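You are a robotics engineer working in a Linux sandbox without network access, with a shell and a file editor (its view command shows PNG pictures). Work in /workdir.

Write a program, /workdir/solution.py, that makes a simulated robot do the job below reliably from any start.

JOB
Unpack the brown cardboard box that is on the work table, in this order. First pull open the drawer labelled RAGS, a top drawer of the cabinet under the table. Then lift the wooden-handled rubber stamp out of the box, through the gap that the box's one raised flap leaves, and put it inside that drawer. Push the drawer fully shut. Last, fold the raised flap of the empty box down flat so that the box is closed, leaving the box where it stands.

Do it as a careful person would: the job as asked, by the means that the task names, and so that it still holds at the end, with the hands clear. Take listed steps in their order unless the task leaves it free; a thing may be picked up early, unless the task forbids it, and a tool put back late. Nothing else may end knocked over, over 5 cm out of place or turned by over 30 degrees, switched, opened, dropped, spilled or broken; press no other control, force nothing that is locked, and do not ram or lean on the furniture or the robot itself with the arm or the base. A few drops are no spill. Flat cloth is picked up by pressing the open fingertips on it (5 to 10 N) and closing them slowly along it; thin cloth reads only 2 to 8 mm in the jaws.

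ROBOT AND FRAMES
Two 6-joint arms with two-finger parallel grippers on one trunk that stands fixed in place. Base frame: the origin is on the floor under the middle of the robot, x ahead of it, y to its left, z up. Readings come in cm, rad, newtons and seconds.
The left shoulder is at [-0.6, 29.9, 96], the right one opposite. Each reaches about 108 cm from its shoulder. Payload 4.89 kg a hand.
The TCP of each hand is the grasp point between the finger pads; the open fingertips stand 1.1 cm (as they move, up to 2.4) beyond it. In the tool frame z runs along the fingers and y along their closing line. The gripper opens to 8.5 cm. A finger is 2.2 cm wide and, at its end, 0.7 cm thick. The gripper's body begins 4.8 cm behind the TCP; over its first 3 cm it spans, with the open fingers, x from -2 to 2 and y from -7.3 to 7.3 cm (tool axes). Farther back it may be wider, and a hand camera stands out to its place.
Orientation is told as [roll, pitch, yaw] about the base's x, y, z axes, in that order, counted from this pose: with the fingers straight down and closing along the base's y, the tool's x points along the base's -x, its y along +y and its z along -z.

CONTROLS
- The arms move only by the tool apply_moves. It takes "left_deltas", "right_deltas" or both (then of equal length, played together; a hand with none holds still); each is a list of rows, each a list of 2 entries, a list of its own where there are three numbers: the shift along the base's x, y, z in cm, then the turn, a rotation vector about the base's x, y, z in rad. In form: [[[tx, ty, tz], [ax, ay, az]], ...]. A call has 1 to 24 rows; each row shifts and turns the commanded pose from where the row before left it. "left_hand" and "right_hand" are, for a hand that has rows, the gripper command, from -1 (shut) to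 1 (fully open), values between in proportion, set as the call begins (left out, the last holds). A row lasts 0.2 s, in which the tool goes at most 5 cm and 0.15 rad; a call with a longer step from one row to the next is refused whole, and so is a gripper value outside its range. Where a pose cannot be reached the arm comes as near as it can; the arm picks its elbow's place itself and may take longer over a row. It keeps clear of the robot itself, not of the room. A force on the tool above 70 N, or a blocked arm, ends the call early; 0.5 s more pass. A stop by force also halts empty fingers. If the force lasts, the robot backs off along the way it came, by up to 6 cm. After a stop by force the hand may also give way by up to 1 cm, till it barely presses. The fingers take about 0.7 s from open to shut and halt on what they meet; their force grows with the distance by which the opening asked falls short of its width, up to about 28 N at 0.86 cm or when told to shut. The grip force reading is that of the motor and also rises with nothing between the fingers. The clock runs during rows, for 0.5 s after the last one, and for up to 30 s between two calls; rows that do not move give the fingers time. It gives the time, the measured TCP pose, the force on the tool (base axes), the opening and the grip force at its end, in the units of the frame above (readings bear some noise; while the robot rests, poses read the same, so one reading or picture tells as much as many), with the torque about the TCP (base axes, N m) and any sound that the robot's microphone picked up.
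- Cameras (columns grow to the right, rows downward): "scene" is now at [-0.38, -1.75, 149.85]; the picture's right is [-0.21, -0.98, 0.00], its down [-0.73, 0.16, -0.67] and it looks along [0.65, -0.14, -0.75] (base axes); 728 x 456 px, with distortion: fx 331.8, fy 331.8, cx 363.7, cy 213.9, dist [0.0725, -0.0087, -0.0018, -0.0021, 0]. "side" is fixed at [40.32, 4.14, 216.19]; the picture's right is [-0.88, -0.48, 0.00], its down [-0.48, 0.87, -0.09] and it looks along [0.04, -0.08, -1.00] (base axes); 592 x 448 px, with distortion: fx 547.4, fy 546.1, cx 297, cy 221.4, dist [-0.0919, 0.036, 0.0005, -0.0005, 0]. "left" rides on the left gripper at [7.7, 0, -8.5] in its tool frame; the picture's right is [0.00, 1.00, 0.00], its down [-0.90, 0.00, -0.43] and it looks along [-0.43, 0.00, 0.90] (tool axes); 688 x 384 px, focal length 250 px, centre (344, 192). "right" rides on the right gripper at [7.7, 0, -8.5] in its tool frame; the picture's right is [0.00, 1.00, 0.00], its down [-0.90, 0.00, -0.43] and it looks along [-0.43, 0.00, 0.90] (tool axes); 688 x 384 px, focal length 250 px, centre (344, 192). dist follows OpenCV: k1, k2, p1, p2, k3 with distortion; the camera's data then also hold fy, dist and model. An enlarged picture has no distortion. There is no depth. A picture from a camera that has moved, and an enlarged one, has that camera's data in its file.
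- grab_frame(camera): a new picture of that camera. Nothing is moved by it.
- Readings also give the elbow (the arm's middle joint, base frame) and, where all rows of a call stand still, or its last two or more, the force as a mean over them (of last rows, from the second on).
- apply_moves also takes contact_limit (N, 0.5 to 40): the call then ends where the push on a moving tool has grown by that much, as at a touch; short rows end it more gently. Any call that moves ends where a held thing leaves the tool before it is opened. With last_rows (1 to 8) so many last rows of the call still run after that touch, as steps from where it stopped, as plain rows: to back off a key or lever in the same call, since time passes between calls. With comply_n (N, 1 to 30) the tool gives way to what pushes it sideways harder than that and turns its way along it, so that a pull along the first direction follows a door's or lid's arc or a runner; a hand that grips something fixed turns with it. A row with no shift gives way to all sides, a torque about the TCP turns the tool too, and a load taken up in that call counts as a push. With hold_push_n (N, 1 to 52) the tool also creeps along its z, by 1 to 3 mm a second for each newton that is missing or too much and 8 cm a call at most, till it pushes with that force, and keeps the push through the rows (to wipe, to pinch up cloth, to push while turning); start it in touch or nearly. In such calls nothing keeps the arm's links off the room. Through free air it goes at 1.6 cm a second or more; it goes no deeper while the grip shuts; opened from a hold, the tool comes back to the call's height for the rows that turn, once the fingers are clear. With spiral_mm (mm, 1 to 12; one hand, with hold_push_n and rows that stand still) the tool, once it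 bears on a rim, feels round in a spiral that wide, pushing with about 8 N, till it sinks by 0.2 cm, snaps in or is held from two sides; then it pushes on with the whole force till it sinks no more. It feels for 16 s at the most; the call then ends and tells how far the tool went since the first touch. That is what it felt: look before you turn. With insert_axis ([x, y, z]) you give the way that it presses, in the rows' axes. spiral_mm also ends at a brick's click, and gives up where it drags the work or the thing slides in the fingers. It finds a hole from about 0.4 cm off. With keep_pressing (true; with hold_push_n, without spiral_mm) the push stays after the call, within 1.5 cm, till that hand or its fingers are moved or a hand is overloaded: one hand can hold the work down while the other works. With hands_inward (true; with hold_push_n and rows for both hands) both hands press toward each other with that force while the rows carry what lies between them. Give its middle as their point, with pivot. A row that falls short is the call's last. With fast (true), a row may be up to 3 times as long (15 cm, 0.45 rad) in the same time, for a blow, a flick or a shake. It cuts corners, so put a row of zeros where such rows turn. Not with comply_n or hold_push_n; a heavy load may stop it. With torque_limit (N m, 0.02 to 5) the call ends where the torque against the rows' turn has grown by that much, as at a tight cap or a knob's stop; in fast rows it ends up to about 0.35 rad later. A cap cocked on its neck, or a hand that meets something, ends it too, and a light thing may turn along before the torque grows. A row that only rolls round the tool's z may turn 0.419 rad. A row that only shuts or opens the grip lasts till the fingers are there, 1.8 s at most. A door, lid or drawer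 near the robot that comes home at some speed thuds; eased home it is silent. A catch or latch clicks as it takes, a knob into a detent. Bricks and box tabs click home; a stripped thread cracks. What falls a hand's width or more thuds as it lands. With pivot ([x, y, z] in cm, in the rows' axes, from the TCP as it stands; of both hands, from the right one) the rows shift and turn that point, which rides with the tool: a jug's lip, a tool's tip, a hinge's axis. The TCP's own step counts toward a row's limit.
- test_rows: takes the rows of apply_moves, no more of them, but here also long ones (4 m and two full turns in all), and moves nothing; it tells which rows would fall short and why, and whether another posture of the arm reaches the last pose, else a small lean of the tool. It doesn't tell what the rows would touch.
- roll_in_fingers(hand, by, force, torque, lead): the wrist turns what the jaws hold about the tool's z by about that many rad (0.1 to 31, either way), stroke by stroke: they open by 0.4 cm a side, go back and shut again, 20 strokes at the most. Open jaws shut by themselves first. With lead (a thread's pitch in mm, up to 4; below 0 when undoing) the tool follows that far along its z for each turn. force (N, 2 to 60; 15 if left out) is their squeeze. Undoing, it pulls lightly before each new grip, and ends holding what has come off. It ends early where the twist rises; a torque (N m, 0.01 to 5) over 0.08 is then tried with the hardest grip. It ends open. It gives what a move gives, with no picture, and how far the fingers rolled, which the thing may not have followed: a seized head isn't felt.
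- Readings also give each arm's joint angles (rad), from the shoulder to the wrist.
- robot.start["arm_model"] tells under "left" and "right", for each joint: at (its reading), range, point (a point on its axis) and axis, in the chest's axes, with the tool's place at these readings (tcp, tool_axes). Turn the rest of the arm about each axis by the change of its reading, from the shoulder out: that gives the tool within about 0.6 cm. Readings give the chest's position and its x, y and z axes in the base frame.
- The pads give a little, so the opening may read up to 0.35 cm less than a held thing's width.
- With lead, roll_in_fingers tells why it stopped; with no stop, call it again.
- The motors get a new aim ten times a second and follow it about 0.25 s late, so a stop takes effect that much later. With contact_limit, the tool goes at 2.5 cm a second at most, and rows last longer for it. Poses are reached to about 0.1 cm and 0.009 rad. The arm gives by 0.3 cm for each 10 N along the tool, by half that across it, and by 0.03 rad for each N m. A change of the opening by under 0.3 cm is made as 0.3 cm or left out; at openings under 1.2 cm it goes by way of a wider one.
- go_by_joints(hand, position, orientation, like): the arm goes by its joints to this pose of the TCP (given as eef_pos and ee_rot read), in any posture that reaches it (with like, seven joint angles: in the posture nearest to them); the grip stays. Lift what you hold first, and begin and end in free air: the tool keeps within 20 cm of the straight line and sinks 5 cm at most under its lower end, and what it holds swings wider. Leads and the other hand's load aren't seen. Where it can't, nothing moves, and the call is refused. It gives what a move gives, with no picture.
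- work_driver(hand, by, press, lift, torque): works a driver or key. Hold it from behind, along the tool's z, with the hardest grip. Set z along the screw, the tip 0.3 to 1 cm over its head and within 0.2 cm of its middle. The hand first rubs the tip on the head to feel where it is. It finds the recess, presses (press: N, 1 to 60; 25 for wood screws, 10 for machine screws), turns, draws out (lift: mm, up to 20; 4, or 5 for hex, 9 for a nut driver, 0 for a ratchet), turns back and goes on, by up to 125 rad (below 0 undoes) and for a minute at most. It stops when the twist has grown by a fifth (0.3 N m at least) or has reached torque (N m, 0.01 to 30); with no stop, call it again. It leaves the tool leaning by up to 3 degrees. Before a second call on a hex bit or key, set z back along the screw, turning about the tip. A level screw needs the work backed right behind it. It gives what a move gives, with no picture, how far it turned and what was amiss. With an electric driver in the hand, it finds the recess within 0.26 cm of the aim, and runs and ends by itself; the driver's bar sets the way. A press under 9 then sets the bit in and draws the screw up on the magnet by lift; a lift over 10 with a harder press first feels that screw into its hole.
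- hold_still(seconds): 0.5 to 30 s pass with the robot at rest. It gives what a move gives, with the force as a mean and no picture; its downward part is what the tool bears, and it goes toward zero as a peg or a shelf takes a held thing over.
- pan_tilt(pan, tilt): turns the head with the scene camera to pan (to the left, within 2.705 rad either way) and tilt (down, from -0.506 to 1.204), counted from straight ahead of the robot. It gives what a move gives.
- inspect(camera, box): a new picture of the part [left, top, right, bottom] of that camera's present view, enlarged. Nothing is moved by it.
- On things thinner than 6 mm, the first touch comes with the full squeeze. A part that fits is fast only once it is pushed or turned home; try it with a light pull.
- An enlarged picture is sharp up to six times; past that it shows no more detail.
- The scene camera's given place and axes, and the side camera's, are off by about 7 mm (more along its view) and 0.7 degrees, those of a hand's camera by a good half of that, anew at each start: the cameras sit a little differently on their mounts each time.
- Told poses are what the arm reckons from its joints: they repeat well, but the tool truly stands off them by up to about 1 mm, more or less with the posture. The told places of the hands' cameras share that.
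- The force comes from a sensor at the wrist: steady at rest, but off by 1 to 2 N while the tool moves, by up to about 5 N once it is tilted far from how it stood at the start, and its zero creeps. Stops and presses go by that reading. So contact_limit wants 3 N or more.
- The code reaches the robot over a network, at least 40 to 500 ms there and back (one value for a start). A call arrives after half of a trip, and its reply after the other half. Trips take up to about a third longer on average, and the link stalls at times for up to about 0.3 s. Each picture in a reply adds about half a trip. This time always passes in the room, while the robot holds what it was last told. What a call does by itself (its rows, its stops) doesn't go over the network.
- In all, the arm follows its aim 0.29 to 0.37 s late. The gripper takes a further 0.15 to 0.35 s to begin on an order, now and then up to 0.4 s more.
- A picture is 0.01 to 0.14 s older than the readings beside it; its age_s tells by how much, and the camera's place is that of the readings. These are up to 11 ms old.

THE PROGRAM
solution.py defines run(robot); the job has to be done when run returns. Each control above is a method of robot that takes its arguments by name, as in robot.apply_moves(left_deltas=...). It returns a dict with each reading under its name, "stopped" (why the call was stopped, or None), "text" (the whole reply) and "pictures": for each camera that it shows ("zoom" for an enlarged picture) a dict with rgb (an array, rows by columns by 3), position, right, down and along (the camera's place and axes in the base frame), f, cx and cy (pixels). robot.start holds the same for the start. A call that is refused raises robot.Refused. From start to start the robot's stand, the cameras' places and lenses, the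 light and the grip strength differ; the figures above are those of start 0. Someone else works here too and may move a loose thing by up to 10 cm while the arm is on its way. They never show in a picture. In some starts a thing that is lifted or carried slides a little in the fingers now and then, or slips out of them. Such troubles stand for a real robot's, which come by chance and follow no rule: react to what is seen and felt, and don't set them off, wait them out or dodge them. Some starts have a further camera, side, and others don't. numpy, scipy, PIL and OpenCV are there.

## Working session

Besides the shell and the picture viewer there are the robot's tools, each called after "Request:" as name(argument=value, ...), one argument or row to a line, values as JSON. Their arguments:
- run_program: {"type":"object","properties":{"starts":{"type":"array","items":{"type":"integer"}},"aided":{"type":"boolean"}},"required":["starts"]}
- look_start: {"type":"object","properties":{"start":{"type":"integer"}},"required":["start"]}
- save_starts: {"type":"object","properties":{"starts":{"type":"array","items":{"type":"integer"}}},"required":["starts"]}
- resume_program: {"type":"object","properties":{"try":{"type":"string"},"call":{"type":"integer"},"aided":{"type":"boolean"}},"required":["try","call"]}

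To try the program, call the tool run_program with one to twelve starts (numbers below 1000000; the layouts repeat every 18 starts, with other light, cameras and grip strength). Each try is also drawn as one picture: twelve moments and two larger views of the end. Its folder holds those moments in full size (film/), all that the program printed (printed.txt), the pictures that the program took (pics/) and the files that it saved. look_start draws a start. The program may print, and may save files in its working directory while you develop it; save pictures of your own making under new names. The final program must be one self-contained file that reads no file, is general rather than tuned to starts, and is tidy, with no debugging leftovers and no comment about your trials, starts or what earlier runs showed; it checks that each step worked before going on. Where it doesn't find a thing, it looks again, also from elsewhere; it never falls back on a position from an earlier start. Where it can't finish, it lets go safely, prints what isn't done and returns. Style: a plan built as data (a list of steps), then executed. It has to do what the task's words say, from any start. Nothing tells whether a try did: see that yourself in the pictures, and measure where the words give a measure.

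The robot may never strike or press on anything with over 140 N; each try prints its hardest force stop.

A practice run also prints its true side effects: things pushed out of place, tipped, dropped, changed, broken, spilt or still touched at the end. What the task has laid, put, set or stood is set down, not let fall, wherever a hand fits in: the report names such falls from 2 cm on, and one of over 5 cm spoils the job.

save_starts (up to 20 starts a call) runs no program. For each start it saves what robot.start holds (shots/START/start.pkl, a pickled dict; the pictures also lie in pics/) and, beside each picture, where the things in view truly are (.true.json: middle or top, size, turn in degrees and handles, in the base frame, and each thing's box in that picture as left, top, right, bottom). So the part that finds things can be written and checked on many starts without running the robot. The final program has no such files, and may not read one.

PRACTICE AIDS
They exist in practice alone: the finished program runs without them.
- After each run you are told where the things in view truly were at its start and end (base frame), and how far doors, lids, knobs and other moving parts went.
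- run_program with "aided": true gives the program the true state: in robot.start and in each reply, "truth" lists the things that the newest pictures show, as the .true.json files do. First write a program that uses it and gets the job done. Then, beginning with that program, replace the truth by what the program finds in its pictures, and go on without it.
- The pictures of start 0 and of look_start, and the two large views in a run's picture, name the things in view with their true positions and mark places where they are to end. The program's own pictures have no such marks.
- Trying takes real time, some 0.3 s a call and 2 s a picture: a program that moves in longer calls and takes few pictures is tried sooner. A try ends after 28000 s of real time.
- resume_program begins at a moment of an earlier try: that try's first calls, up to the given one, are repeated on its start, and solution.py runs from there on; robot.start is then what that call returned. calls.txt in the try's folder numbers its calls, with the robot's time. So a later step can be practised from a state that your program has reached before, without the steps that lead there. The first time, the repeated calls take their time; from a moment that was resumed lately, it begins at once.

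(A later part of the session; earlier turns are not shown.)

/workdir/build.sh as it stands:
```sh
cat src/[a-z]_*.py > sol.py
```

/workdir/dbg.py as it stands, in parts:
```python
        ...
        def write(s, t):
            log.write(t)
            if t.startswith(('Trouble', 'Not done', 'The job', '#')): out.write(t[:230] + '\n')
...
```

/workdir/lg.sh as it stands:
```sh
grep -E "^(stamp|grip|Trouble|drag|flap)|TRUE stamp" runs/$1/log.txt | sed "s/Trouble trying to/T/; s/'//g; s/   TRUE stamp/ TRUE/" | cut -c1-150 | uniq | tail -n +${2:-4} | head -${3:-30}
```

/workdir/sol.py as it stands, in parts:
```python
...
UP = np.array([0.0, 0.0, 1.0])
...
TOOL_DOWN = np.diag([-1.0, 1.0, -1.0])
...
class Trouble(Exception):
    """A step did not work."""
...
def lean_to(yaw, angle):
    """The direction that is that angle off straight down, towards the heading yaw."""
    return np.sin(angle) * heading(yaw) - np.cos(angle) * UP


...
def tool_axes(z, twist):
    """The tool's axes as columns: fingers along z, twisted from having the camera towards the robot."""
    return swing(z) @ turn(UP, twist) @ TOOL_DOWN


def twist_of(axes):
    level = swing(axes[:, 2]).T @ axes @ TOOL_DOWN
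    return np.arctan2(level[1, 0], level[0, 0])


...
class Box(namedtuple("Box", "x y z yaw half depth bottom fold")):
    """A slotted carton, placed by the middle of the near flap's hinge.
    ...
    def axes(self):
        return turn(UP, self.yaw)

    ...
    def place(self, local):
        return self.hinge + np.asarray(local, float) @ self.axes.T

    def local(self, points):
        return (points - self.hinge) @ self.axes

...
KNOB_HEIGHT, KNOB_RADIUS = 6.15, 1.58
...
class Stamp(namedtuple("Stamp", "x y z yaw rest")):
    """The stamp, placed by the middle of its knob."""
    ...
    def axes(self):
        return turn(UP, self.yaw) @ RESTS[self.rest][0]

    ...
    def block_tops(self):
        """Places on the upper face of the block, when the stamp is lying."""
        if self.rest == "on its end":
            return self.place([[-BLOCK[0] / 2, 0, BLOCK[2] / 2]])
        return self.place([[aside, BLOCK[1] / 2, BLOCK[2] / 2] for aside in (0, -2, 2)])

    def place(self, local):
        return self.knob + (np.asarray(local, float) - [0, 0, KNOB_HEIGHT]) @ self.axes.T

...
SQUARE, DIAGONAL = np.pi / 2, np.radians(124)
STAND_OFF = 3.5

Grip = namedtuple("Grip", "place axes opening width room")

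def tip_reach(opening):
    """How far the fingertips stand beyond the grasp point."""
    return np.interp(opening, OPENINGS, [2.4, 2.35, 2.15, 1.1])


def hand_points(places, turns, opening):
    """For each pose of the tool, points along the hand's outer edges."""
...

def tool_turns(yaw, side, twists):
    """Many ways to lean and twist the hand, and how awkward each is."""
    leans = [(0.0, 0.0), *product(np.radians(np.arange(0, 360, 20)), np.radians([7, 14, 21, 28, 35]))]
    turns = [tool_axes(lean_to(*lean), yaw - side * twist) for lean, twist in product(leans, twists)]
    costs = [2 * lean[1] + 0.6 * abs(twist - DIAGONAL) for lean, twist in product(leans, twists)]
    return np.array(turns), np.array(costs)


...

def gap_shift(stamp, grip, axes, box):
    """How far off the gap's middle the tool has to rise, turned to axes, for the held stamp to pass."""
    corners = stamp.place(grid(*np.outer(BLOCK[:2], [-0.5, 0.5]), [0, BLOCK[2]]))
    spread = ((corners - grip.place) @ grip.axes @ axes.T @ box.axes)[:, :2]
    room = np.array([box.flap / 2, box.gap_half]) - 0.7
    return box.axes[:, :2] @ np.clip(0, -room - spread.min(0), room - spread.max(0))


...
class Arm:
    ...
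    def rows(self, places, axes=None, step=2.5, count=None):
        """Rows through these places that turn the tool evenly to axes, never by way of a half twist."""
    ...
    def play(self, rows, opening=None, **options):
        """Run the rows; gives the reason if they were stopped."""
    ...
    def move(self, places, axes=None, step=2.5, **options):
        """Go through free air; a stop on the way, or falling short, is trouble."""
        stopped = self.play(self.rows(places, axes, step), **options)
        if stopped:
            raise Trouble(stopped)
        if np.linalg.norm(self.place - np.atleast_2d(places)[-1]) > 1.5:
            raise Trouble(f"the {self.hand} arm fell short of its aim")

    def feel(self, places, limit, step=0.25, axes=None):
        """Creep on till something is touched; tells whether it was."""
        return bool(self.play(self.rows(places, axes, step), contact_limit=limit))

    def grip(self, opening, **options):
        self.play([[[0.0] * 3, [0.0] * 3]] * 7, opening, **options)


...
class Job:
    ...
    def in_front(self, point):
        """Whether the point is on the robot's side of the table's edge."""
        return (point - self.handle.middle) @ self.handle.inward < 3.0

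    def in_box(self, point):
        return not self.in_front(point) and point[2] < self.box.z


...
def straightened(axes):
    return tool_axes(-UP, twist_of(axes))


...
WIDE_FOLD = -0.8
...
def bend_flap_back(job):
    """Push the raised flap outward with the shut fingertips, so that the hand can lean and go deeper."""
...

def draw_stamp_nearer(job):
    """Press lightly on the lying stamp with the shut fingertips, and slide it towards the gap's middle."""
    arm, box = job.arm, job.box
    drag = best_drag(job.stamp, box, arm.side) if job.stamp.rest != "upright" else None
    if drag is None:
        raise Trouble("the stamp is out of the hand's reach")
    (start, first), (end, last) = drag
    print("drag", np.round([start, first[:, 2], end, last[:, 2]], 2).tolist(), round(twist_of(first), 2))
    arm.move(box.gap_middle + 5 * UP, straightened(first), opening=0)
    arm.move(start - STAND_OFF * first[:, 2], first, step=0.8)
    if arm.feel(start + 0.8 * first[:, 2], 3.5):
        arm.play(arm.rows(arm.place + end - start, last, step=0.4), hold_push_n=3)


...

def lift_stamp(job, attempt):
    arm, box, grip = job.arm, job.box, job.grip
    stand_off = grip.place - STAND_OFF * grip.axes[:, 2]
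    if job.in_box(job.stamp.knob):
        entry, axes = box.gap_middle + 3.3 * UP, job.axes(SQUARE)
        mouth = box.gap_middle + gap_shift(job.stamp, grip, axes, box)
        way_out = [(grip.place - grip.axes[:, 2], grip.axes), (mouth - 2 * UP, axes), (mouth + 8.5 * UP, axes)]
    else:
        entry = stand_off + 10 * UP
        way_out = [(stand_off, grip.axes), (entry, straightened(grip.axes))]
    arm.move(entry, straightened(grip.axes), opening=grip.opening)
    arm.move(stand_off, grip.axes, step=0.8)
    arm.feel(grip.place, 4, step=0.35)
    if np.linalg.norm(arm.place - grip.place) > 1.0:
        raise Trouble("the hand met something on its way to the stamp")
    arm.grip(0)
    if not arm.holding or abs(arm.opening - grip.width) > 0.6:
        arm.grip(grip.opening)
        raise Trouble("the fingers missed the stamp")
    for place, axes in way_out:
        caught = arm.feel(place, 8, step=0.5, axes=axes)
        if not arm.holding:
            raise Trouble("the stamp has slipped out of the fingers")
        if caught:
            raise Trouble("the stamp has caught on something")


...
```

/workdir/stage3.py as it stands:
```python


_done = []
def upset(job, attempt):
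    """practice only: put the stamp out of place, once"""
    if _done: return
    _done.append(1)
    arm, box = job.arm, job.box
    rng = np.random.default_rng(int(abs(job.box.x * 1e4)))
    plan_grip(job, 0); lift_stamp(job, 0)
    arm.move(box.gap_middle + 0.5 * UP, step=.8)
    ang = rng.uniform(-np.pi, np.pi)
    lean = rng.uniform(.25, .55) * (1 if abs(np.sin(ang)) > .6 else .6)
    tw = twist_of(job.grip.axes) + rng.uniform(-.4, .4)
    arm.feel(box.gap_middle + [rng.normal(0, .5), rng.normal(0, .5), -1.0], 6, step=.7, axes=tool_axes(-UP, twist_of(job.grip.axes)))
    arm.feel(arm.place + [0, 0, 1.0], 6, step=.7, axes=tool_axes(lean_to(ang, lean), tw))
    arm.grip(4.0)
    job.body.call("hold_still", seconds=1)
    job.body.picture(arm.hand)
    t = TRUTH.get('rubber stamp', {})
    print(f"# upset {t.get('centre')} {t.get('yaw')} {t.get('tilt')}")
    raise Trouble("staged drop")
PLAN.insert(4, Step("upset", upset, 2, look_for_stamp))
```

```bash
cd /workdir && python - <<'EOF'
s=open('src/e_grasp.py').read()
a=s.index('def tool_turns');b=s.index('def gap_shift')
s=s[:a]+'''def tool_turns(yaw, twists):
    """Many ways to lean the hand at these twists, and how far each leans."""
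    leans = [(0.0, 0.0), *product(np.radians(np.arange(0, 360, 20)), np.radians([3, 6, 10, 15, 21, 28, 35]))]
    turns = [tool_axes(lean_to(*lean), yaw + twist) for lean, twist in product(leans, twists)]
    return np.array(turns), np.repeat([angle for _, angle in leans], len(twists))


def room_to_come_in(room_at, places, turns, opening):
    return np.minimum(*(room_at(places - back * turns[:, :, 2], turns, opening) for back in (0, STAND_OFF)))


def merit(room, costs):
    return 6 * np.minimum(room, 0.3) - costs


def holds(stamp, turns):
    """The ways to hold the stamp, the firmest first: the tool's places, the turns that suit, the opening."""
    across, closing, fingers = np.moveaxis(turns, 2, 0)
    along = np.abs(closing @ stamp.axes[:, 2])

    def by_knob(back, aside, opening):
        return stamp.knob - back * fingers + aside * across, along < 0.6, opening

    if stamp.rest == "upright":
        return [by_knob(0.2, 0, 4.7), by_knob(0.9, 0, 4.2), *(by_knob(1.5, aside, 3.9) for aside in (0, -0.7, 0.7))]
    return [*(by_knob(1.7, aside, 3.9) for aside in (0, -0.7, 0.7)),
            *((top - (tip_reach(3) - 0.9) * fingers, along > 0.94, 3.0) for top in stamp.block_tops)]


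def best_grip(stamp, yaw, side, room_at):
    """The grip that best joins a firm hold, an easy pose and room for the hand."""
    twists = DIAGONAL + np.radians(np.arange(-72, 37, 6))
    turns, leans = tool_turns(yaw, -side * twists)
    costs = 2 * leans + 0.3 * np.resize(np.abs(twists - DIAGONAL), len(leans))
    options = []
    for rank, (places, suits, opening) in enumerate(holds(stamp, turns)):
        room = np.where(suits, room_to_come_in(room_at, places, turns, opening), -10)
        merits = merit(room, costs + (0.4 if stamp.rest == "upright" else 0.1) * rank)
        best = merits.argmax()
        options.append((merits[best], Grip(places[best], turns[best], opening, room[best])))
    return max(options, key=lambda option: option[0])[1]


def best_drag(stamp, box, side):
    """Where shut fingertips can press on the stamp's handle, and their shift that brings it under the gap."""
    by_block = stamp.rest != "upright" and abs(stamp.axes[:, 2] @ box.axes[:, 0]) > 0.7
    wanted = (box.gap_middle - (stamp.block_tops[0] if by_block else stamp.knob)) * [1, 1, 0]
    parts = [(stamp.knob, KNOB_RADIUS)] + [(stamp.place([0, 0, 3.5]), 0.95)] * (stamp.rest != "upright")
    turns, leans = tool_turns(box.yaw, np.radians([-115, -90, -65, 65, 90, 115]))
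    room_at = partial(room_in_box, box, side)
    options = []
    for centre, radius in parts:
        places = centre - (radius + tip_reach(0)) * turns[:, :, 2]
        first_room = room_to_come_in(room_at, places, turns, 0)
        for share in (1, 0.75, 0.5, 0.25):
            room = np.minimum(first_room, room_at(places + share * wanted, turns, 0))
            merits = merit(room, 2 * leans + 0.3 * radius) + 2 * share
            best = merits.argmax()
            options.append((merits[best], Grip(places[best], turns[best], 0, room[best]), share * wanted))
    return max(options, key=lambda option: option[0])[1:]


'''+s[b:]
s=s.replace('"place axes opening width room"','"place axes opening room"')
open('src/e_grasp.py','w').write(s)
s=open('src/g_steps.py').read()
a=s.index('def draw_stamp_nearer');b=s.index('def lift_stamp')
s=s[:a]+'''def draw_stamp_nearer(job, press, shift):
    """Press lightly on the stamp with the shut fingertips, and slide it along the floor."""
    arm, fingers = job.arm, press.axes[:, 2]
    print("drag", np.round([press.place, fingers, shift], 2).tolist(), round(twist_of(press.axes), 2), round(press.room, 2))
    arm.move(job.box.gap_middle + 5 * UP, straightened(press.axes), opening=0)
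    arm.move(press.place - STAND_OFF * fingers, press.axes, step=0.8)
    if arm.feel(press.place + 0.8 * fingers, 3.5) and np.linalg.norm(arm.place - press.place) < 1.2:
        arm.play(arm.rows(arm.place + shift, step=0.3), hold_push_n=5)


def plan_grip(job, attempt):
    """Choose the grip. Where the hand does not fit, make room and have the stamp looked at again."""
    box, stamp, side = job.box, job.stamp, job.arm.side
    in_drawer = job.in_front(stamp.knob)
    room_at = partial(room_in_drawer, job.handle, job.drawn) if in_drawer else partial(room_in_box, box, side)
    job.grip = best_grip(stamp, box.yaw, side, room_at)
    g = job.grip; print("grip", np.round([g.place, g.axes[:, 2]], 2).tolist(), round(twist_of(g.axes), 2), g.opening, round(g.room, 2))
    if job.grip.room < 0.15 and not in_drawer and box.fold > WIDE_FOLD + 0.25:
        bend_flap_back(job)
        raise Trouble("the flap was in the way")
    if job.grip.room < (0.0 if stamp.rest == "upright" else 0.2) and job.in_box(stamp.knob):
        press, shift = best_drag(stamp, box, side)
        if press.room > -0.1 and np.linalg.norm(shift) > 0.4:
            draw_stamp_nearer(job, press, shift)
            raise Trouble("the stamp was too far from the gap")
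    if job.grip.room < -0.1:
        raise Trouble("the hand has no room")


'''+s[b:]
s=s.replace("if not arm.holding or abs(arm.opening - grip.width) > 0.6:","if not arm.holding or arm.opening > grip.opening - 0.3:")
open('src/g_steps.py','w').write(s)
EOF
sh build.sh; cat > t_g2.py <<'EOF'
from sol import *
import time
np.set_printoptions(precision=2,suppress=True,linewidth=200)
cases=[(61.8,-6,65.8,-12.7,-.59,-1),(66.8,4,73.2,10.5,3.37,1),(61.8,-6,69.4,1.6,3.09,-1),(66.8,-6,70.9,-13.6,.09,-1),(66.8,-6,74.9,1.3,2.96,-1),(56.8,-6,65.3,-14.8,.2,-1),(61.8,-6,64.4,-12.4,5.86,-1),(66.8,4,72.2,11.2,3.59,1)]
for bx,by,x,y,yaw,side in cases:
    box=Box(bx,by,105.7,0,18.2,26.4,94.1,-.8);st=Stamp(x,y,96.2,yaw,'on its side')
    for k in range(3):
        t0=time.time();g=best_grip(st,0,side,partial(room_in_box,box,side))
        print('  '*k,'knob',(st.knob-box.gap_middle)[:2],'room',round(g.room,2),'tw',round(np.degrees(twist_of(g.axes))),end=' ')
        if g.room>.2: print(round(time.time()-t0,1));break
        p,sh=best_drag(st,box,side);print('drag',(p.place+2.4*p.axes[:,2]-box.gap_middle),p.axes[:2,2],round(np.degrees(twist_of(p.axes))),round(p.room,2),sh[:2])
        st=Stamp(*(st.knob+sh),*st[3:])
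box=Box(61.8,-6,105.7,0,18.2,26.4,94.1,-.1)
for dx in(-.1,0,.1,.2): g=best_grip(Stamp(69+dx,-6,100.7,0,'upright'),0,-1,partial(room_in_box,box,-1));print(g.place,g.axes[:,2],np.degrees(twist_of(g.axes)),g.room)
EOF
python t_g2.py
```

```text
 knob [-2.6 -6.7] room 0.01 tw 130 drag [-1.04 -4.36 -8.56] [-0.09 -0.15] -90 -0.07 [0.65 1.67]
   knob [-1.95 -5.02] room 0.12 tw 130 drag [-0.45 -2.66 -8.56] [-0.03 -0.17] -65 0.38 [0.49 1.26]
     knob [-1.46 -3.77] room 0.1 tw 130 drag [-0.01 -1.52 -8.55] [ 0.03 -0.05] -115 0.24 [0.73 1.88]
 knob [-0.2  6.5] room -0.31 tw -100 drag [ 0.37  3.76 -8.56] [0.03 0.17] -90 0.42 [ 0.15 -4.88]
   knob [-0.05  1.62] room 0.07 tw -64 drag [ 0.5  -0.96 -8.55] [0.05 0.  ] -90 0.36 [ 0.05 -1.62]
     knob [0. 0.] room 0.23 tw -58 0.6
 knob [1.  7.6] room -1.06 tw 88 drag [ 0.82  4.71 -8.58] [0.04 0.25] -90 0.22 [-0.5 -3.8]
   knob [0.5 3.8] room -0.08 tw 88 drag [ 0.36  1.15 -8.55] [0. 0.] -90 0.28 [-0.5 -3.8]
     knob [0. 0.] room 0.23 tw 58 0.7
 knob [-2.5 -7.6] room -0.39 tw 82 drag [-2.55 -4.8  -8.58] [-0.2  -0.17] -90 -0.35 [1.25 3.8 ]
   knob [-1.25 -3.8 ] room -0.09 tw 88 drag [-1.11 -3.56 -7.94] [-0.09 -0.15] -90 0.41 [0.62 1.9 ]
     knob [-0.62 -1.9 ] room 0.07 tw 64 drag [-0.58 -1.97 -7.92] [-0.03  0.05] -90 0.38 [0.62 1.9 ]
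 knob [1.5 7.3] room -1.07 tw 154 drag [ 0.98  4.45 -8.58] [0.04 0.25] -90 0.06 [-0.75 -3.65]
   knob [0.75 3.65] room -0.16 tw 100 drag [ 0.72  3.49 -7.93] [0.02 0.1 ] -90 0.31 [-0.75 -3.65]
     knob [0. 0.] room 0.23 tw 58 0.5
 knob [ 1.9 -8.8] room -1.08 tw 94 drag [ 1.31 -5.87 -8.61] [ 0.06 -0.35] 90 -0.27 [-0.47  2.2 ]
   knob [ 1.43 -6.6 ] room -0.35 tw 112 drag [ 0.86 -3.76 -8.58] [ 0.04 -0.25] 90 0.13 [-0.71  3.3 ]
     knob [ 0.71 -3.3 ] room -0.07 tw 112 drag [ 0.68 -3.14 -7.93] [ 0.02 -0.1 ] -90 0.31 [-0.71  3.3 ]
 knob [-4.  -6.4] room -0.59 tw 142 drag [-2.68 -3.9  -8.58] [-0.24 -0.09] -90 -0.07 [1.  1.6]
   knob [-3.  -4.8] room -0.24 tw 136 drag [-1.79 -2.28 -8.56] [-0.13 -0.11] -65 0.24 [0.75 1.2 ]
     knob [-2.25 -3.6 ] room -0.1 tw 94 drag [-1.09 -1.12 -8.56] [-0.08 -0.07] -115 0.27 [0.56 0.9 ]
 knob [-1.2  7.2] room -0.31 tw -136 drag [-0.09  4.57 -8.58] [0.04 0.25] -90 -0.11 [ 0.9 -5.4]
   knob [-0.3  1.8] room 0.11 tw -64 drag [-0.3   1.8  -7.92] [0. 0.] -90 0.38 [ 0.3 -1.8]
     knob [0. 0.] room 0.23 tw -58 0.6
[ 68.9  -6.  100.9] [ 0.  0. -1.] 124.0 0.5
[ 69.   -6.  100.9] [ 0.  0. -1.] 124.0 0.45000000000000284
[ 69.1  -6.  100.9] [ 0.  0. -1.] 130.0 0.301155523300376
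[ 69.2  -6.  100.9] [ 0.  0. -1.] 130.0 0.301155523300376
```

```bash
cd /workdir && python - <<'EOF'
s=open('src/e_grasp.py').read()
a=s.index('def best_drag');b=s.index('def gap_shift')
s=s[:a]+'''def best_drag(stamp, box, side):
    """The first and last pose of shut fingertips that press on the stamp's handle and draw it under the gap."""
    by_block = stamp.rest != "upright" and abs(stamp.axes[:, 2] @ box.axes[:, 0]) > 0.7
    wanted = (box.gap_middle - (stamp.block_tops[0] if by_block else stamp.knob)) * [1, 1, 0]
    parts = [(stamp.knob, KNOB_RADIUS)] + [(stamp.place([0, 0, 3.5]), 0.95)] * (stamp.rest != "upright")
    options = []
    for (centre, radius), twist in product(parts, np.radians([-115, -90, -65, 65, 90, 115])):
        turns, leans = tool_turns(box.yaw, [twist])

        def press(share):
            places = centre + share * wanted - (radius + tip_reach(0)) * turns[:, :, 2]
            room = room_to_come_in(partial(room_in_box, box, side), places, turns, 0)
            merits = merit(room, 2 * leans + 0.3 * radius - 3 * share)
            best = merits.argmax()
            return merits[best], Grip(places[best], turns[best], 0, room[best])

        first, last = press(0), max(map(press, (1, 0.75, 0.5, 0.25)), key=lambda option: option[0])
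        options.append((2 * first[0] + last[0], first[1], last[1]))
    return max(options, key=lambda option: option[0])[1:]


'''+s[b:]
open('src/e_grasp.py','w').write(s)
s=open('src/g_steps.py').read()
a=s.index('def draw_stamp_nearer');b=s.index('def plan_grip')
s=s[:a]+'''def draw_stamp_nearer(job, first, last):
    """Press lightly on the stamp with the shut fingertips, and slide it along the floor."""
    arm, fingers = job.arm, first.axes[:, 2]
    print("drag", np.round([first.place, fingers, last.place, last.axes[:, 2]], 2).tolist(), round(twist_of(first.axes), 2), round(first.room, 2))
    arm.move(job.box.gap_middle + 5 * UP, straightened(first.axes), opening=0)
    arm.move(first.place - STAND_OFF * fingers, first.axes, step=0.8)
    if arm.feel(first.place + 0.8 * fingers, 3.5) and np.linalg.norm(arm.place - first.place) < 1.2:
        arm.play(arm.rows(arm.place + last.place - first.place, last.axes, step=0.3), hold_push_n=5)


'''+s[b:]
s=s.replace('''    if job.grip.room < (0.0 if stamp.rest == "upright" else 0.2) and job.in_box(stamp.knob):
        press, shift = best_drag(stamp, box, side)
        if press.room > -0.1 and np.linalg.norm(shift) > 0.4:
            draw_stamp_nearer(job, press, shift)
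''','''    if job.grip.room < (0.0 if stamp.rest == "upright" else 0.15) and job.in_box(stamp.knob):
        first, last = best_drag(stamp, box, side)
        if first.room > -0.3 and np.linalg.norm(last.place - first.place) > 0.4:
            draw_stamp_nearer(job, first, last)
''')
open('src/g_steps.py','w').write(s)
s=open('t_g2.py').read()
s=s.replace("g.room>.2","g.room>.15").replace("p,sh=best_drag(st,box,side);","p,q=best_drag(st,box,side);sh=(q.place-p.place+3.35*(q.axes-p.axes)[:,2])*[1,1,0];").replace("sh[:2])","sh[:2],q.axes[:2,2],round(q.room,2))")
s=s[:s.index("box=Box(61.8,-6,105.7,0,18.2,26.4,94.1,-.1)")]
open('t_g2.py','w').write(s)
EOF
sh build.sh; python t_g2.py; sh lg.sh 019_start3 24 6
```

```text
 knob [-2.6 -6.7] room 0.01 tw 130 drag [-1.   -4.29 -8.58] [-0.13 -0.22] 90 0.39 [2.6 6.7] [0.1 0. ] 0.32
   knob [0. 0.] room 0.23 tw 58 0.5
 knob [-0.2  6.5] room -0.31 tw -100 drag [ 0.37  3.76 -8.56] [0.03 0.17] -90 0.54 [ 0.2 -6.5] [0.05 0.  ] 0.4
   knob [0. 0.] room 0.23 tw -58 0.5
 knob [1.  7.6] room -1.06 tw 88 drag [ 0.8   4.62 -8.61] [0.06 0.35] -90 0.39 [-1.  -7.6] [0. 0.] 0.35
   knob [0. 0.] room 0.23 tw 58 0.6
 knob [-2.5 -7.6] room -0.39 tw 82 drag [-2.55 -4.8  -8.58] [-0.2  -0.17] -90 -0.35 [2.5 7.6] [-0.03  0.05] 0.35
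   knob [0. 0.] room 0.25 tw 124 0.5
 knob [1.5 7.3] room -1.07 tw 154 drag [ 0.96  4.36 -8.61] [0.06 0.35] -90 0.22 [-1.5 -7.3] [-0.05  0.02] 0.37
   knob [0. 0.] room 0.23 tw 58 0.6
 knob [ 1.9 -8.8] room -1.08 tw 94 drag [ 1.3  -5.76 -8.66] [ 0.08 -0.46] 90 0.07 [-1.9  8.8] [-0.04  0.03] 0.31
   knob [0. 0.] room 0.25 tw 124 0.6
 knob [-4.  -6.4] room -0.59 tw 142 drag [-2.65 -3.76 -8.61] [-0.27 -0.23] 90 0.45 [4.  6.4] [0.1 0. ] 0.4
   knob [0. 0.] room 0.23 tw 58 0.6
 knob [-1.2  7.2] room -0.31 tw -136 drag [-0.01  4.57 -8.58] [-0.04  0.25] -90 0.18 [ 1.2 -7.2] [0.1 0. ] 0.44
   knob [0. 0.] room 0.23 tw -58 0.6
grip [[73.67, 4.4, 97.01], [0.0, 0.0, -1.0]] -1.05 4.0 0.22
 TRUE{centre: [46.9, 2.0, 77.3], yaw: -39.0, tilt: 89, handles: [[48.3, 3.7, 77.3]]}
stamp [48.23, 3.79, 76.7, 2.46] on its side 0.49
 TRUE{centre: [68.8, 2.0, 77.3], yaw: -39.0, tilt: 89, handles: [[70.2, 3.7, 77.3]]}
flap left up True 0.6495367814198261
```

```bash
cd /workdir && sed -i 's/if first.room > -0.3 and/if first.room > -0.5 and/' src/g_steps.py && sh build.sh && cat sol.py stage3.py dbg.py > solution.py && python -c "import solution"
```

```text
(no output)
```

Request:
run_program(
  starts=[0,2,3,4],
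  aided=true,
)

```text
start 0: the program ran to its end; ended at 337 s after 146 calls; force stops 0; side effects: none; picture: runs/020_start0/film.png
truly, at the start (base frame, cm): rag drawer middle [69.4, -4.5, 80.0], slid to 0.0 (shut 0.0, open 40.0); rubber stamp middle [69.0, -6.0, 98.5], turned 0.0 degrees; cardboard box front flap middle [61.1, -6.0, 112.2], turned to 6.0 degrees (shut -90.0, open 60.0); cardboard box right flap middle [75.0, -17.6, 105.2], turned to -90.0 degrees (shut -90.0, open 60.0); cardboard box left flap middle [75.0, 5.6, 105.2], turned to -90.0 degrees (shut -90.0, open 60.0)
truly, at the end (base frame, cm): rag drawer middle [69.4, -4.5, 80.0], slid to 0.0 (shut 0.0, open 40.0); rubber stamp middle [65.3, -3.2, 77.3], turned 16.0 degrees; cardboard box front flap middle [68.4, -5.9, 105.7], turned to -90.0 degrees (shut -90.0, open 60.0)
truly, parts that move: rag drawer slides from 0 (shut) to 400 (open) mm: 0 at the start, 0 to 219.2 on the way, 0 at the end; cardboard box front flap turns from -90 (shut) to 60 (open) degrees: 6 at the start, -90 to 44.4 on the way, -90 at the end; cardboard box right flap turns from -90 (shut) to 60 (open) degrees: -90 at the start, -90 to -90 on the way, -90 at the end; cardboard box left flap turns from -90 (shut) to 60 (open) degrees: -90 at the start, -90 to -90 on the way, -90 at the end; cardboard box back flap turns from -90 (shut) to 60 (open) degrees: -90 at the start, -90 to -89.6 on the way, -90 at the end; card drawer slides from 0 (shut) to 400 (open) mm: 0 at the start, 0 to 0 on the way, 0 at the end
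# upset [70.1, -12.1, 96.2] -6.0 89
Trouble trying to upset: staged drop
Trouble trying to get at the stamp: the flap was in the way
Trouble trying to get at the stamp: the stamp was too far from the gap
Trouble trying to lift the stamp out of the box: the stamp has slipped out of the fingers
The job is done.

start 2: the program ran to its end; ended at 531 s after 242 calls; force stops 0; side effects: none; picture: runs/020_start2/film.png
truly, at the start (base frame, cm): rag drawer middle [74.4, -4.5, 80.0], slid to 0.0 (shut 0.0, open 40.0); rubber stamp middle [74.0, -6.0, 98.5], turned 0.0 degrees; cardboard box front flap middle [66.1, -6.0, 112.2], turned to 6.0 degrees (shut -90.0, open 60.0)
truly, at the end (base frame, cm): rag drawer middle [52.5, -4.5, 80.0], slid to 21.9 (shut 0.0, open 40.0); rubber stamp middle [72.7, -2.6, 96.2], turned -8.0 degrees; rag drawer top [62.1, -4.5, 75.7], turned 0.0 degrees; cardboard box front flap middle [62.5, -6.1, 110.3], turned to 45.9 degrees (shut -90.0, open 60.0)
truly, parts that move: rag drawer slides from 0 (shut) to 400 (open) mm: 0 at the start, 0 to 219 on the way, 219 at the end; cardboard box front flap turns from -90 (shut) to 60 (open) degrees: 6 at the start, 6 to 45.9 on the way, 45.9 at the end; cardboard box left flap turns from -90 (shut) to 60 (open) degrees: -90 at the start, -90 to -90 on the way, -90 at the end; cardboard box right flap turns from -90 (shut) to 60 (open) degrees: -90 at the start, -90 to -90 on the way, -90 at the end; cardboard box back flap turns from -90 (shut) to 60 (open) degrees: -90 at the start, -90 to -82.3 on the way, -90 at the end; card drawer slides from 0 (shut) to 400 (open) mm: 0 at the start, 0 to 0 on the way, 0 at the end
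# upset [75.6, -10.5, 96.2] 17.0 89
Trouble trying to upset: staged drop
Trouble trying to get at the stamp: the flap was in the way
Trouble trying to get at the stamp: the stamp was too far from the gap
Trouble trying to get at the stamp: the stamp was too far from the gap
Trouble trying to get at the stamp: the stamp was too far from the gap
Trouble trying to lift the stamp out of the box: the hand met something on its way to the stamp
Trouble trying to lift the stamp out of the box: the hand met something on its way to the stamp
Trouble trying to lift the stamp out of the box: the hand met something on its way to the stamp
Trouble trying to get at the stamp: the stamp was too far from the gap
Trouble trying to lift the stamp out of the box: the hand met something on its way to the stamp
Trouble trying to get at the stamp: the stamp was too far from the gap
Trouble trying to lift the stamp out of the box: the hand met something on its way to the stamp
Trouble trying to get at the stamp: the stamp was too far from the gap
Trouble trying to lift the stamp out of the box: the hand met something on its way to the stamp
Not done:

start 3: the program ran to its end; ended at 273 s after 118 calls; force stops 0; side effects: none; picture: runs/020_start3/film.png
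truly, at the start (base frame, cm): rag drawer middle [74.4, 5.5, 80.0], slid to 0.0 (shut 0.0, open 40.0); rubber stamp middle [74.0, 4.0, 98.5], turned 0.0 degrees; cardboard box front flap middle [66.1, 4.0, 112.2], turned to 6.0 degrees (shut -90.0, open 60.0)
truly, at the end (base frame, cm): rag drawer middle [74.4, 5.5, 80.0], slid to 0.0 (shut 0.0, open 40.0); rubber stamp middle [70.2, 3.6, 79.6], turned -32.0 degrees; cardboard box front flap middle [73.4, 4.0, 105.7], turned to -90.0 degrees (shut -90.0, open 60.0)
truly, parts that move: rag drawer slides from 0 (shut) to 400 (open) mm: 0 at the start, 0 to 219.3 on the way, 0 at the end; cardboard box front flap turns from -90 (shut) to 60 (open) degrees: 6 at the start, -90 to 6 on the way, -90 at the end; cardboard box left flap turns from -90 (shut) to 60 (open) degrees: -90 at the start, -90 to -90 on the way, -90 at the end; cardboard box right flap turns from -90 (shut) to 60 (open) degrees: -90 at the start, -90 to -90 on the way, -90 at the end; cardboard box back flap turns from -90 (shut) to 60 (open) degrees: -90 at the start, -90 to -90 on the way, -90 at the end; card drawer slides from 0 (shut) to 400 (open) mm: 0 at the start, 0 to 0 on the way, 0 at the end
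# upset [73.0, 2.2, 98.5] -45.0 0
Trouble trying to upset: staged drop
Trouble trying to lift the stamp out of the box: the stamp has slipped out of the fingers
The job is done.

start 4: the program ran to its end; ended at 252 s after 128 calls; force stops 0; side effects: stamp was dropped, not set down; rubber stamp was let fall 5 cm into its place; picture: runs/020_start4/film.png
truly, at the start (base frame, cm): rag drawer middle [69.4, -4.5, 80.0], slid to 0.0 (shut 0.0, open 40.0); rubber stamp middle [69.0, -6.0, 98.5], turned 0.0 degrees; cardboard box front flap middle [61.1, -6.0, 112.2], turned to 6.0 degrees (shut -90.0, open 60.0)
truly, at the end (base frame, cm): rag drawer middle [47.5, -4.5, 80.0], slid to 21.84 (shut 0.0, open 40.0); rubber stamp middle [67.8, -10.9, 96.2], turned -4.0 degrees; rag drawer top [57.2, -4.5, 75.7], turned 0.0 degrees; cardboard box front flap middle [57.5, -6.0, 110.5], turned to 43.6 degrees (shut -90.0, open 60.0)
truly, parts that move: rag drawer slides from 0 (shut) to 400 (open) mm: 0 at the start, 0 to 218.4 on the way, 218.4 at the end; cardboard box front flap turns from -90 (shut) to 60 (open) degrees: 6 at the start, 6 to 43.6 on the way, 43.6 at the end; cardboard box right flap turns from -90 (shut) to 60 (open) degrees: -90 at the start, -90 to -90 on the way, -90 at the end; cardboard box left flap turns from -90 (shut) to 60 (open) degrees: -90 at the start, -90 to -90 on the way, -90 at the end; cardboard box back flap turns from -90 (shut) to 60 (open) degrees: -90 at the start, -90 to -90 on the way, -90 at the end; card drawer slides from 0 (shut) to 400 (open) mm: 0 at the start, 0 to 0 on the way, 0 at the end
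# upset [67.6, -10.9, 96.2] -4.0 89
Trouble trying to upset: staged drop
Trouble trying to get at the stamp: the flap was in the way
Trouble trying to get at the stamp: the stamp was too far from the gap
Trouble trying to get at the stamp: the stamp was too far from the gap
Trouble trying to get at the stamp: the stamp was too far from the gap
Trouble trying to get at the stamp: the stamp was too far from the gap
Trouble trying to get at the stamp: the stamp was too far from the gap
Not done:
```

```bash
cd /workdir && for s in 4 2; do echo == $s; sh lg.sh 020_start$s 4 40 | grep -v "^T " | head -$((s==4?8:26)); done; echo; grep -A5 "^drag" runs/020_start4/log.txt | grep "t=" | cut -c1-160 | head -9;  echo; grep -B1 "met something" runs/020_start2/log.txt | grep "t=" | cut -c1-130
```

```text
== 4
 TRUE{centre: [67.6, -10.9, 96.2], yaw: -4.0, tilt: 89, handles: [[67.5, -13.1, 96.2]]}
stamp [67.71, -13.23, 96.0, -0.04] on its side 0.47
grip [[67.81, -12.12, 97.46], [-0.04, -0.25, -0.97]] 1.53 3.9 -1.18
stamp [67.63, -13.23, 96.0, -0.04] on its side 0.47
grip [[67.76, -11.97, 97.34], [-0.06, -0.35, -0.93]] 1.53 3.9 -0.48
drag [[68.17, -9.83, 99.24], [-0.13, -0.22, -0.97], [68.74, -3.48, 99.35], [0.0, 0.0, -1.0]] 1.57 0.16
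 TRUE{centre: [67.7, -10.9, 96.2], yaw: -4.0, tilt: 89, handles: [[67.5, -13.1, 96.2]]}
stamp [67.49, -13.22, 96.0, -0.08] on its side 0.47
== 2
 TRUE{centre: [75.6, -10.5, 96.2], yaw: 17.0, tilt: 89, handles: [[76.2, -12.6, 96.2]]}
stamp [76.42, -12.73, 96.34, 0.3] on its side 0.44
grip [[76.12, -11.76, 97.87], [0.2, -0.17, -0.97]] 1.53 3.9 -1.75
stamp [76.35, -12.71, 96.34, 0.3] on its side 0.43
grip [[75.95, -12.02, 97.84], [0.23, -0.41, -0.88]] 1.64 3.9 -0.29
drag [[74.96, -9.14, 99.47], [0.18, -0.31, -0.93], [73.02, -3.54, 99.69], [-0.05, 0.02, -1.0]] 1.57 0.32
 TRUE{centre: [71.1, -2.0, 96.2], yaw: 16.0, tilt: 89, handles: [[71.7, -4.1, 96.2]]}
stamp [71.83, -4.24, 96.34, 0.26] on its side 0.44
grip [[72.38, -4.89, 97.97], [-0.17, 0.0, -0.98]] 1.96 3.9 0.02
drag [[72.15, -4.51, 100.3], [-0.08, 0.07, -0.99], [73.63, -6.04, 100.32], [0.0, 0.0, -1.0]] -2.01 0.36
 TRUE{centre: [71.6, -2.2, 96.2], yaw: 7.0, tilt: 89, handles: [[71.9, -4.3, 96.2]]}
stamp [72.04, -4.44, 96.34, 0.12] on its side 0.45
grip [[72.33, -4.44, 98.02], [-0.17, 0.0, -0.98]] 1.54 3.9 0.07
drag [[72.36, -4.7, 100.3], [-0.08, 0.07, -0.99], [73.64, -6.04, 100.32], [0.0, 0.0, -1.0]] -2.01 0.51
 TRUE{centre: [72.0, -2.4, 96.2], yaw: -1.0, tilt: 89, handles: [[71.9, -4.6, 96.2]]}
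stamp [72.15, -4.74, 96.34, 0.0] on its side 0.43
grip [[72.43, -4.84, 98.02], [-0.16, 0.06, -0.98]] 1.12 3.9 0.22
stamp [72.19, -4.71, 96.34, 0.0] on its side 0.44
grip [[72.47, -4.81, 98.02], [-0.16, 0.06, -0.98]] 1.11 3.9 0.22
 TRUE{centre: [72.1, -2.4, 96.2], yaw: -1.0, tilt: 89, handles: [[72.0, -4.6, 96.2]]}
stamp [72.23, -4.73, 96.34, 0.0] on its side 0.44
grip [[72.51, -4.83, 98.02], [-0.16, 0.06, -0.98]] 1.11 3.9 0.22
 TRUE{centre: [72.3, -2.5, 96.2], yaw: -1.0, tilt: 89, handles: [[72.2, -4.6, 96.2]]}
stamp [72.36, -4.77, 96.34, 0.0] on its side 0.45
grip [[72.77, -4.92, 97.99], [-0.24, 0.09, -0.97]] 1.11 3.9 0.13
drag [[73.02, -2.68, 99.58], [-0.2, 0.17, -0.97], [74.56, -3.41, 99.69], [0.0, 0.0, -1.0]] -1.58 0.44

  t=126.5 apply r n=5 {'right_hand': -1.0} at [68.63, -6.07, 110.59] [-0.002, 0.0, 1.571] F [0.0, -0.2, 0.0] op 0.0 
  t=129.4 apply r n=11 {} at [68.65, -8.99, 102.73] [0.129, 0.229, 1.587] F [0.8, -0.2, 0.2] op 0.0 
  t=131.9 apply r n=18 {'contact_limit': 3.5} at [68.42, -9.48, 101.11] [0.127, 0.227, 1.585] F [0.9, -0.2, 0.1] op 0.0 stopped in row 9 (right hand): the force
  t=133.7 apply r n=5 {'contact_limit': 8} at [68.68, -8.95, 103.06] [0.129, 0.228, 1.585] F [1.0, -0.7, -0.7] op 0.0 
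  t=153.3 apply r n=5 {'right_hand': -1.0} at [68.71, -6.13, 110.66] [0.002, 0.007, 1.571] F [-0.4, -0.5, 0.2] op 0.0 
  t=156.3 apply r n=11 {} at [68.63, -8.98, 102.67] [0.133, 0.222, 1.587] F [1.0, -0.6, 0.3] op 0.0 
  t=158.8 apply r n=18 {'contact_limit': 3.5} at [68.42, -9.44, 101.05] [0.131, 0.223, 1.587] F [0.4, -0.1, 0.0] op 0.0 stopped in row 10 (right hand): the forc
  t=160.5 apply r n=5 {'contact_limit': 8} at [68.66, -9.01, 102.96] [0.133, 0.223, 1.587] F [1.2, -0.1, 0.1] op 0.0 
  t=180.3 apply r n=6 {'right_hand': -1.0} at [68.72, -6.16, 110.54] [0.003, 0.002, 1.567] F [0.0, -0.5, 0.3] op 0.0 

  t=256.7 apply r n=10 {'contact_limit': 4} at [72.83, -4.96, 100.49] [0.171, 0.017, 1.117] F [-0.2, 0.0, -1.1] op 3.91 stopped in
  t=283.7 apply r n=10 {'contact_limit': 4} at [72.81, -5.01, 100.34] [0.169, 0.023, 1.113] F [0.2, 0.1, -1.2] op 3.91 stopped in 
  t=310.9 apply r n=10 {'contact_limit': 4} at [72.75, -4.91, 99.89] [0.164, 0.016, 1.11] F [0.3, 0.0, -0.8] op 3.91 stopped in ro
  t=374.7 apply r n=11 {'contact_limit': 4} at [73.11, -4.98, 100.36] [0.168, 0.021, 1.12] F [0.4, 0.1, -0.9] op 3.91 stopped in r
  t=445.2 apply r n=11 {'contact_limit': 4} at [73.11, -4.86, 100.31] [0.166, 0.019, 1.122] F [-0.9, -0.2, 1.1] op 3.91 stopped in
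  t=516.5 apply r n=11 {'contact_limit': 4} at [73.19, -5.11, 100.56] [0.17, 0.016, 1.12] F [0.7, 0.5, -1.3] op 3.91 stopped in ro
```

```bash
cd /workdir && cat > t_c2.py <<'EOF'
from sol import *
import re,json,glob,sys
np.set_printoptions(precision=2,suppress=True,linewidth=200)
for d in sorted(sum((glob.glob(f'runs/{r}_start*') for r in sys.argv[1:]),[])):
    piv=None;goal=None;seen=set()
    for l in open(d+'/log.txt'):
        if 'TRUE  flap' in l: piv=json.loads(re.search(r"'pivot': (\[.*?\])",l)[1])
        if l.startswith('box'): est=Box(*json.loads(l[4:l.index(']')+1]))
        if l.startswith(('grip','drag')): goal=np.array(json.loads(l[5:l.index(']]')+2])[0]);kind=l[:4]
        m=re.search(r"apply (.) .*'contact_limit': (4|3.5)\} at (\[.*?\]) (\[.*?\]) .* op (\S+) ?(.*)",l)
        if m and goal is not None:
            p=np.array(json.loads(m[3]));A=Rotation.from_euler('xyz',json.loads(m[4])).as_matrix()@TOOL_DOWN;op=float(m[5])
            short=np.linalg.norm(p-goal);goal=None
            if p[2]>100.6 and short<.5: continue
            B=Box(*piv,0,18.2,26.4,94.1,est.fold)
            x,y,z=B.local(hand_points(p[None],A[None],op))[0].T
            def at(z0,z1): return (z>z0)&(z<z1)
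            k=(round(short),round(twist_of(A),1),kind)
            if k in seen: continue
            seen.add(k)
            print(d[5:],kind,f'short {short:.1f} z {p[2]:.1f} op {op} tw {np.degrees(twist_of(A)):.0f} lean',A[:2,2],f'front {x[at(-3,0.2)].min():.2f} back {13.2-x[at(-1,.25)].max():.2f} {13.2-x[at(-1,.7)].max():.2f} side {5-np.abs(y[at(-1.2,-.2)]).max():.2f}',f'est dx {est.x-piv[0]:.2f} {est.x+est.flap-piv[0]-13.2:.2f} dy {est.y-piv[1]:.2f} dz {est.z-piv[2]:.2f}')
EOF
python t_c2.py 019 020
```

```text
019_start0 drag short 0.2 z 100.2 op 0.0 tw 90 lean [-0.  0.] front 2.24 back -0.02 -0.28 side 3.14 est dx 0.12 0.25 dy -0.01 dz -0.12
019_start2 drag short 0.1 z 100.0 op 0.0 tw 90 lean [-0.  0.] front 1.62 back 0.26 0.00 side 0.96 est dx 0.17 0.33 dy -0.03 dz -0.11
019_start2 grip short 2.3 z 99.8 op 4.03 tw 116 lean [-0.  0.] front 1.19 back -0.04 -0.18 side 0.60 est dx 0.12 0.28 dy 0.04 dz -0.11
019_start2 grip short 1.5 z 99.0 op 4.03 tw 116 lean [0.01 0.01] front 0.77 back -0.17 -0.25 side 0.41 est dx 0.16 0.32 dy 0.01 dz -0.11
019_start3 grip short 0.1 z 100.4 op 4.72 tw -124 lean [ 0. -0.] front 1.42 back 0.32 0.25 side 0.62 est dx 0.07 0.24 dy 0.25 dz -0.43
019_start3 drag short 0.3 z 100.0 op 0.0 tw 90 lean [-0.09  0.08] front 0.78 back 1.09 1.01 side 1.50 est dx 0.02 0.19 dy 0.18 dz -0.43
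019_start3 grip short 1.2 z 98.7 op 4.0 tw -60 lean [-0.05  0.1 ] front 0.91 back -0.11 -0.15 side 0.65 est dx 0.10 0.27 dy 0.14 dz -0.43
019_start3 drag short 0.4 z 100.0 op 0.0 tw -90 lean [-0. -0.] front 0.73 back 1.15 0.89 side 2.22 est dx 0.07 0.24 dy 0.23 dz -0.43
019_start3 grip short 0.0 z 97.0 op 4.0 tw -60 lean [ 0. -0.] front 0.53 back 0.13 0.13 side -4.22 est dx 0.09 0.26 dy 0.21 dz -0.43
019_start4 drag short 0.1 z 100.0 op 0.0 tw -90 lean [0.01 0.  ] front 0.88 back 1.00 0.75 side 0.76 est dx 0.17 0.33 dy -0.09 dz -0.18
019_start4 grip short 2.3 z 100.4 op 4.0 tw 124 lean [-0.22 -0.08] front 1.31 back 0.19 0.07 side 0.59 est dx 0.23 0.39 dy -0.05 dz -0.18
019_start4 grip short 3.1 z 101.2 op 4.0 tw 116 lean [-0.23 -0.08] front 1.36 back 0.04 -0.20 side 1.33 est dx 0.16 0.33 dy -0.13 dz -0.18
019_start4 grip short 3.0 z 100.6 op 4.0 tw 60 lean [-0.25 -0.  ] front 1.26 back 0.07 -0.12 side 0.10 est dx 0.20 0.36 dy -0.11 dz -0.18
020_start0 drag short 0.2 z 99.5 op 0.0 tw 89 lean [ 0.18 -0.31] front 0.46 back 0.79 0.62 side -0.20 est dx 0.11 0.22 dy -0.04 dz -0.13
020_start0 grip short 0.8 z 98.7 op 3.93 tw 118 lean [0. 0.] front 0.58 back -0.03 -0.04 side 0.42 est dx 0.15 0.26 dy -0.05 dz -0.13
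020_start0 grip short 0.1 z 97.9 op 3.88 tw 57 lean [0.06 0.  ] front 0.84 back -0.01 -0.01 side 0.33 est dx 0.20 0.31 dy -0.04 dz -0.13
020_start2 drag short 0.9 z 98.6 op 0.0 tw 90 lean [ 0.18 -0.31] front 0.95 back 0.06 0.06 side 0.50 est dx 0.17 0.32 dy -0.01 dz -0.15
020_start2 drag short 0.2 z 100.1 op 0.0 tw -115 lean [-0.08  0.07] front 0.50 back 1.50 1.42 side 0.55 est dx 0.15 0.30 dy -0.04 dz -0.15
020_start2 grip short 2.5 z 100.5 op 3.91 tw 64 lean [-0.16  0.06] front 1.24 back 0.11 -0.11 side 0.73 est dx 0.17 0.32 dy -0.05 dz -0.15
020_start2 grip short 2.4 z 100.3 op 3.91 tw 64 lean [-0.16  0.05] front 1.13 back 0.02 -0.14 side 0.74 est dx 0.11 0.26 dy 0.02 dz -0.15
020_start2 drag short 2.0 z 101.4 op 0.0 tw -90 lean [-0.19  0.17] front 2.92 back 0.24 -0.10 side 0.75 est dx 0.78 0.93 dy 0.07 dz -0.15
020_start4 drag short 1.9 z 101.1 op 0.0 tw 90 lean [-0.12 -0.23] front 2.60 back 0.28 -0.03 side 0.48 est dx 0.17 0.31 dy -0.11 dz -0.10
```

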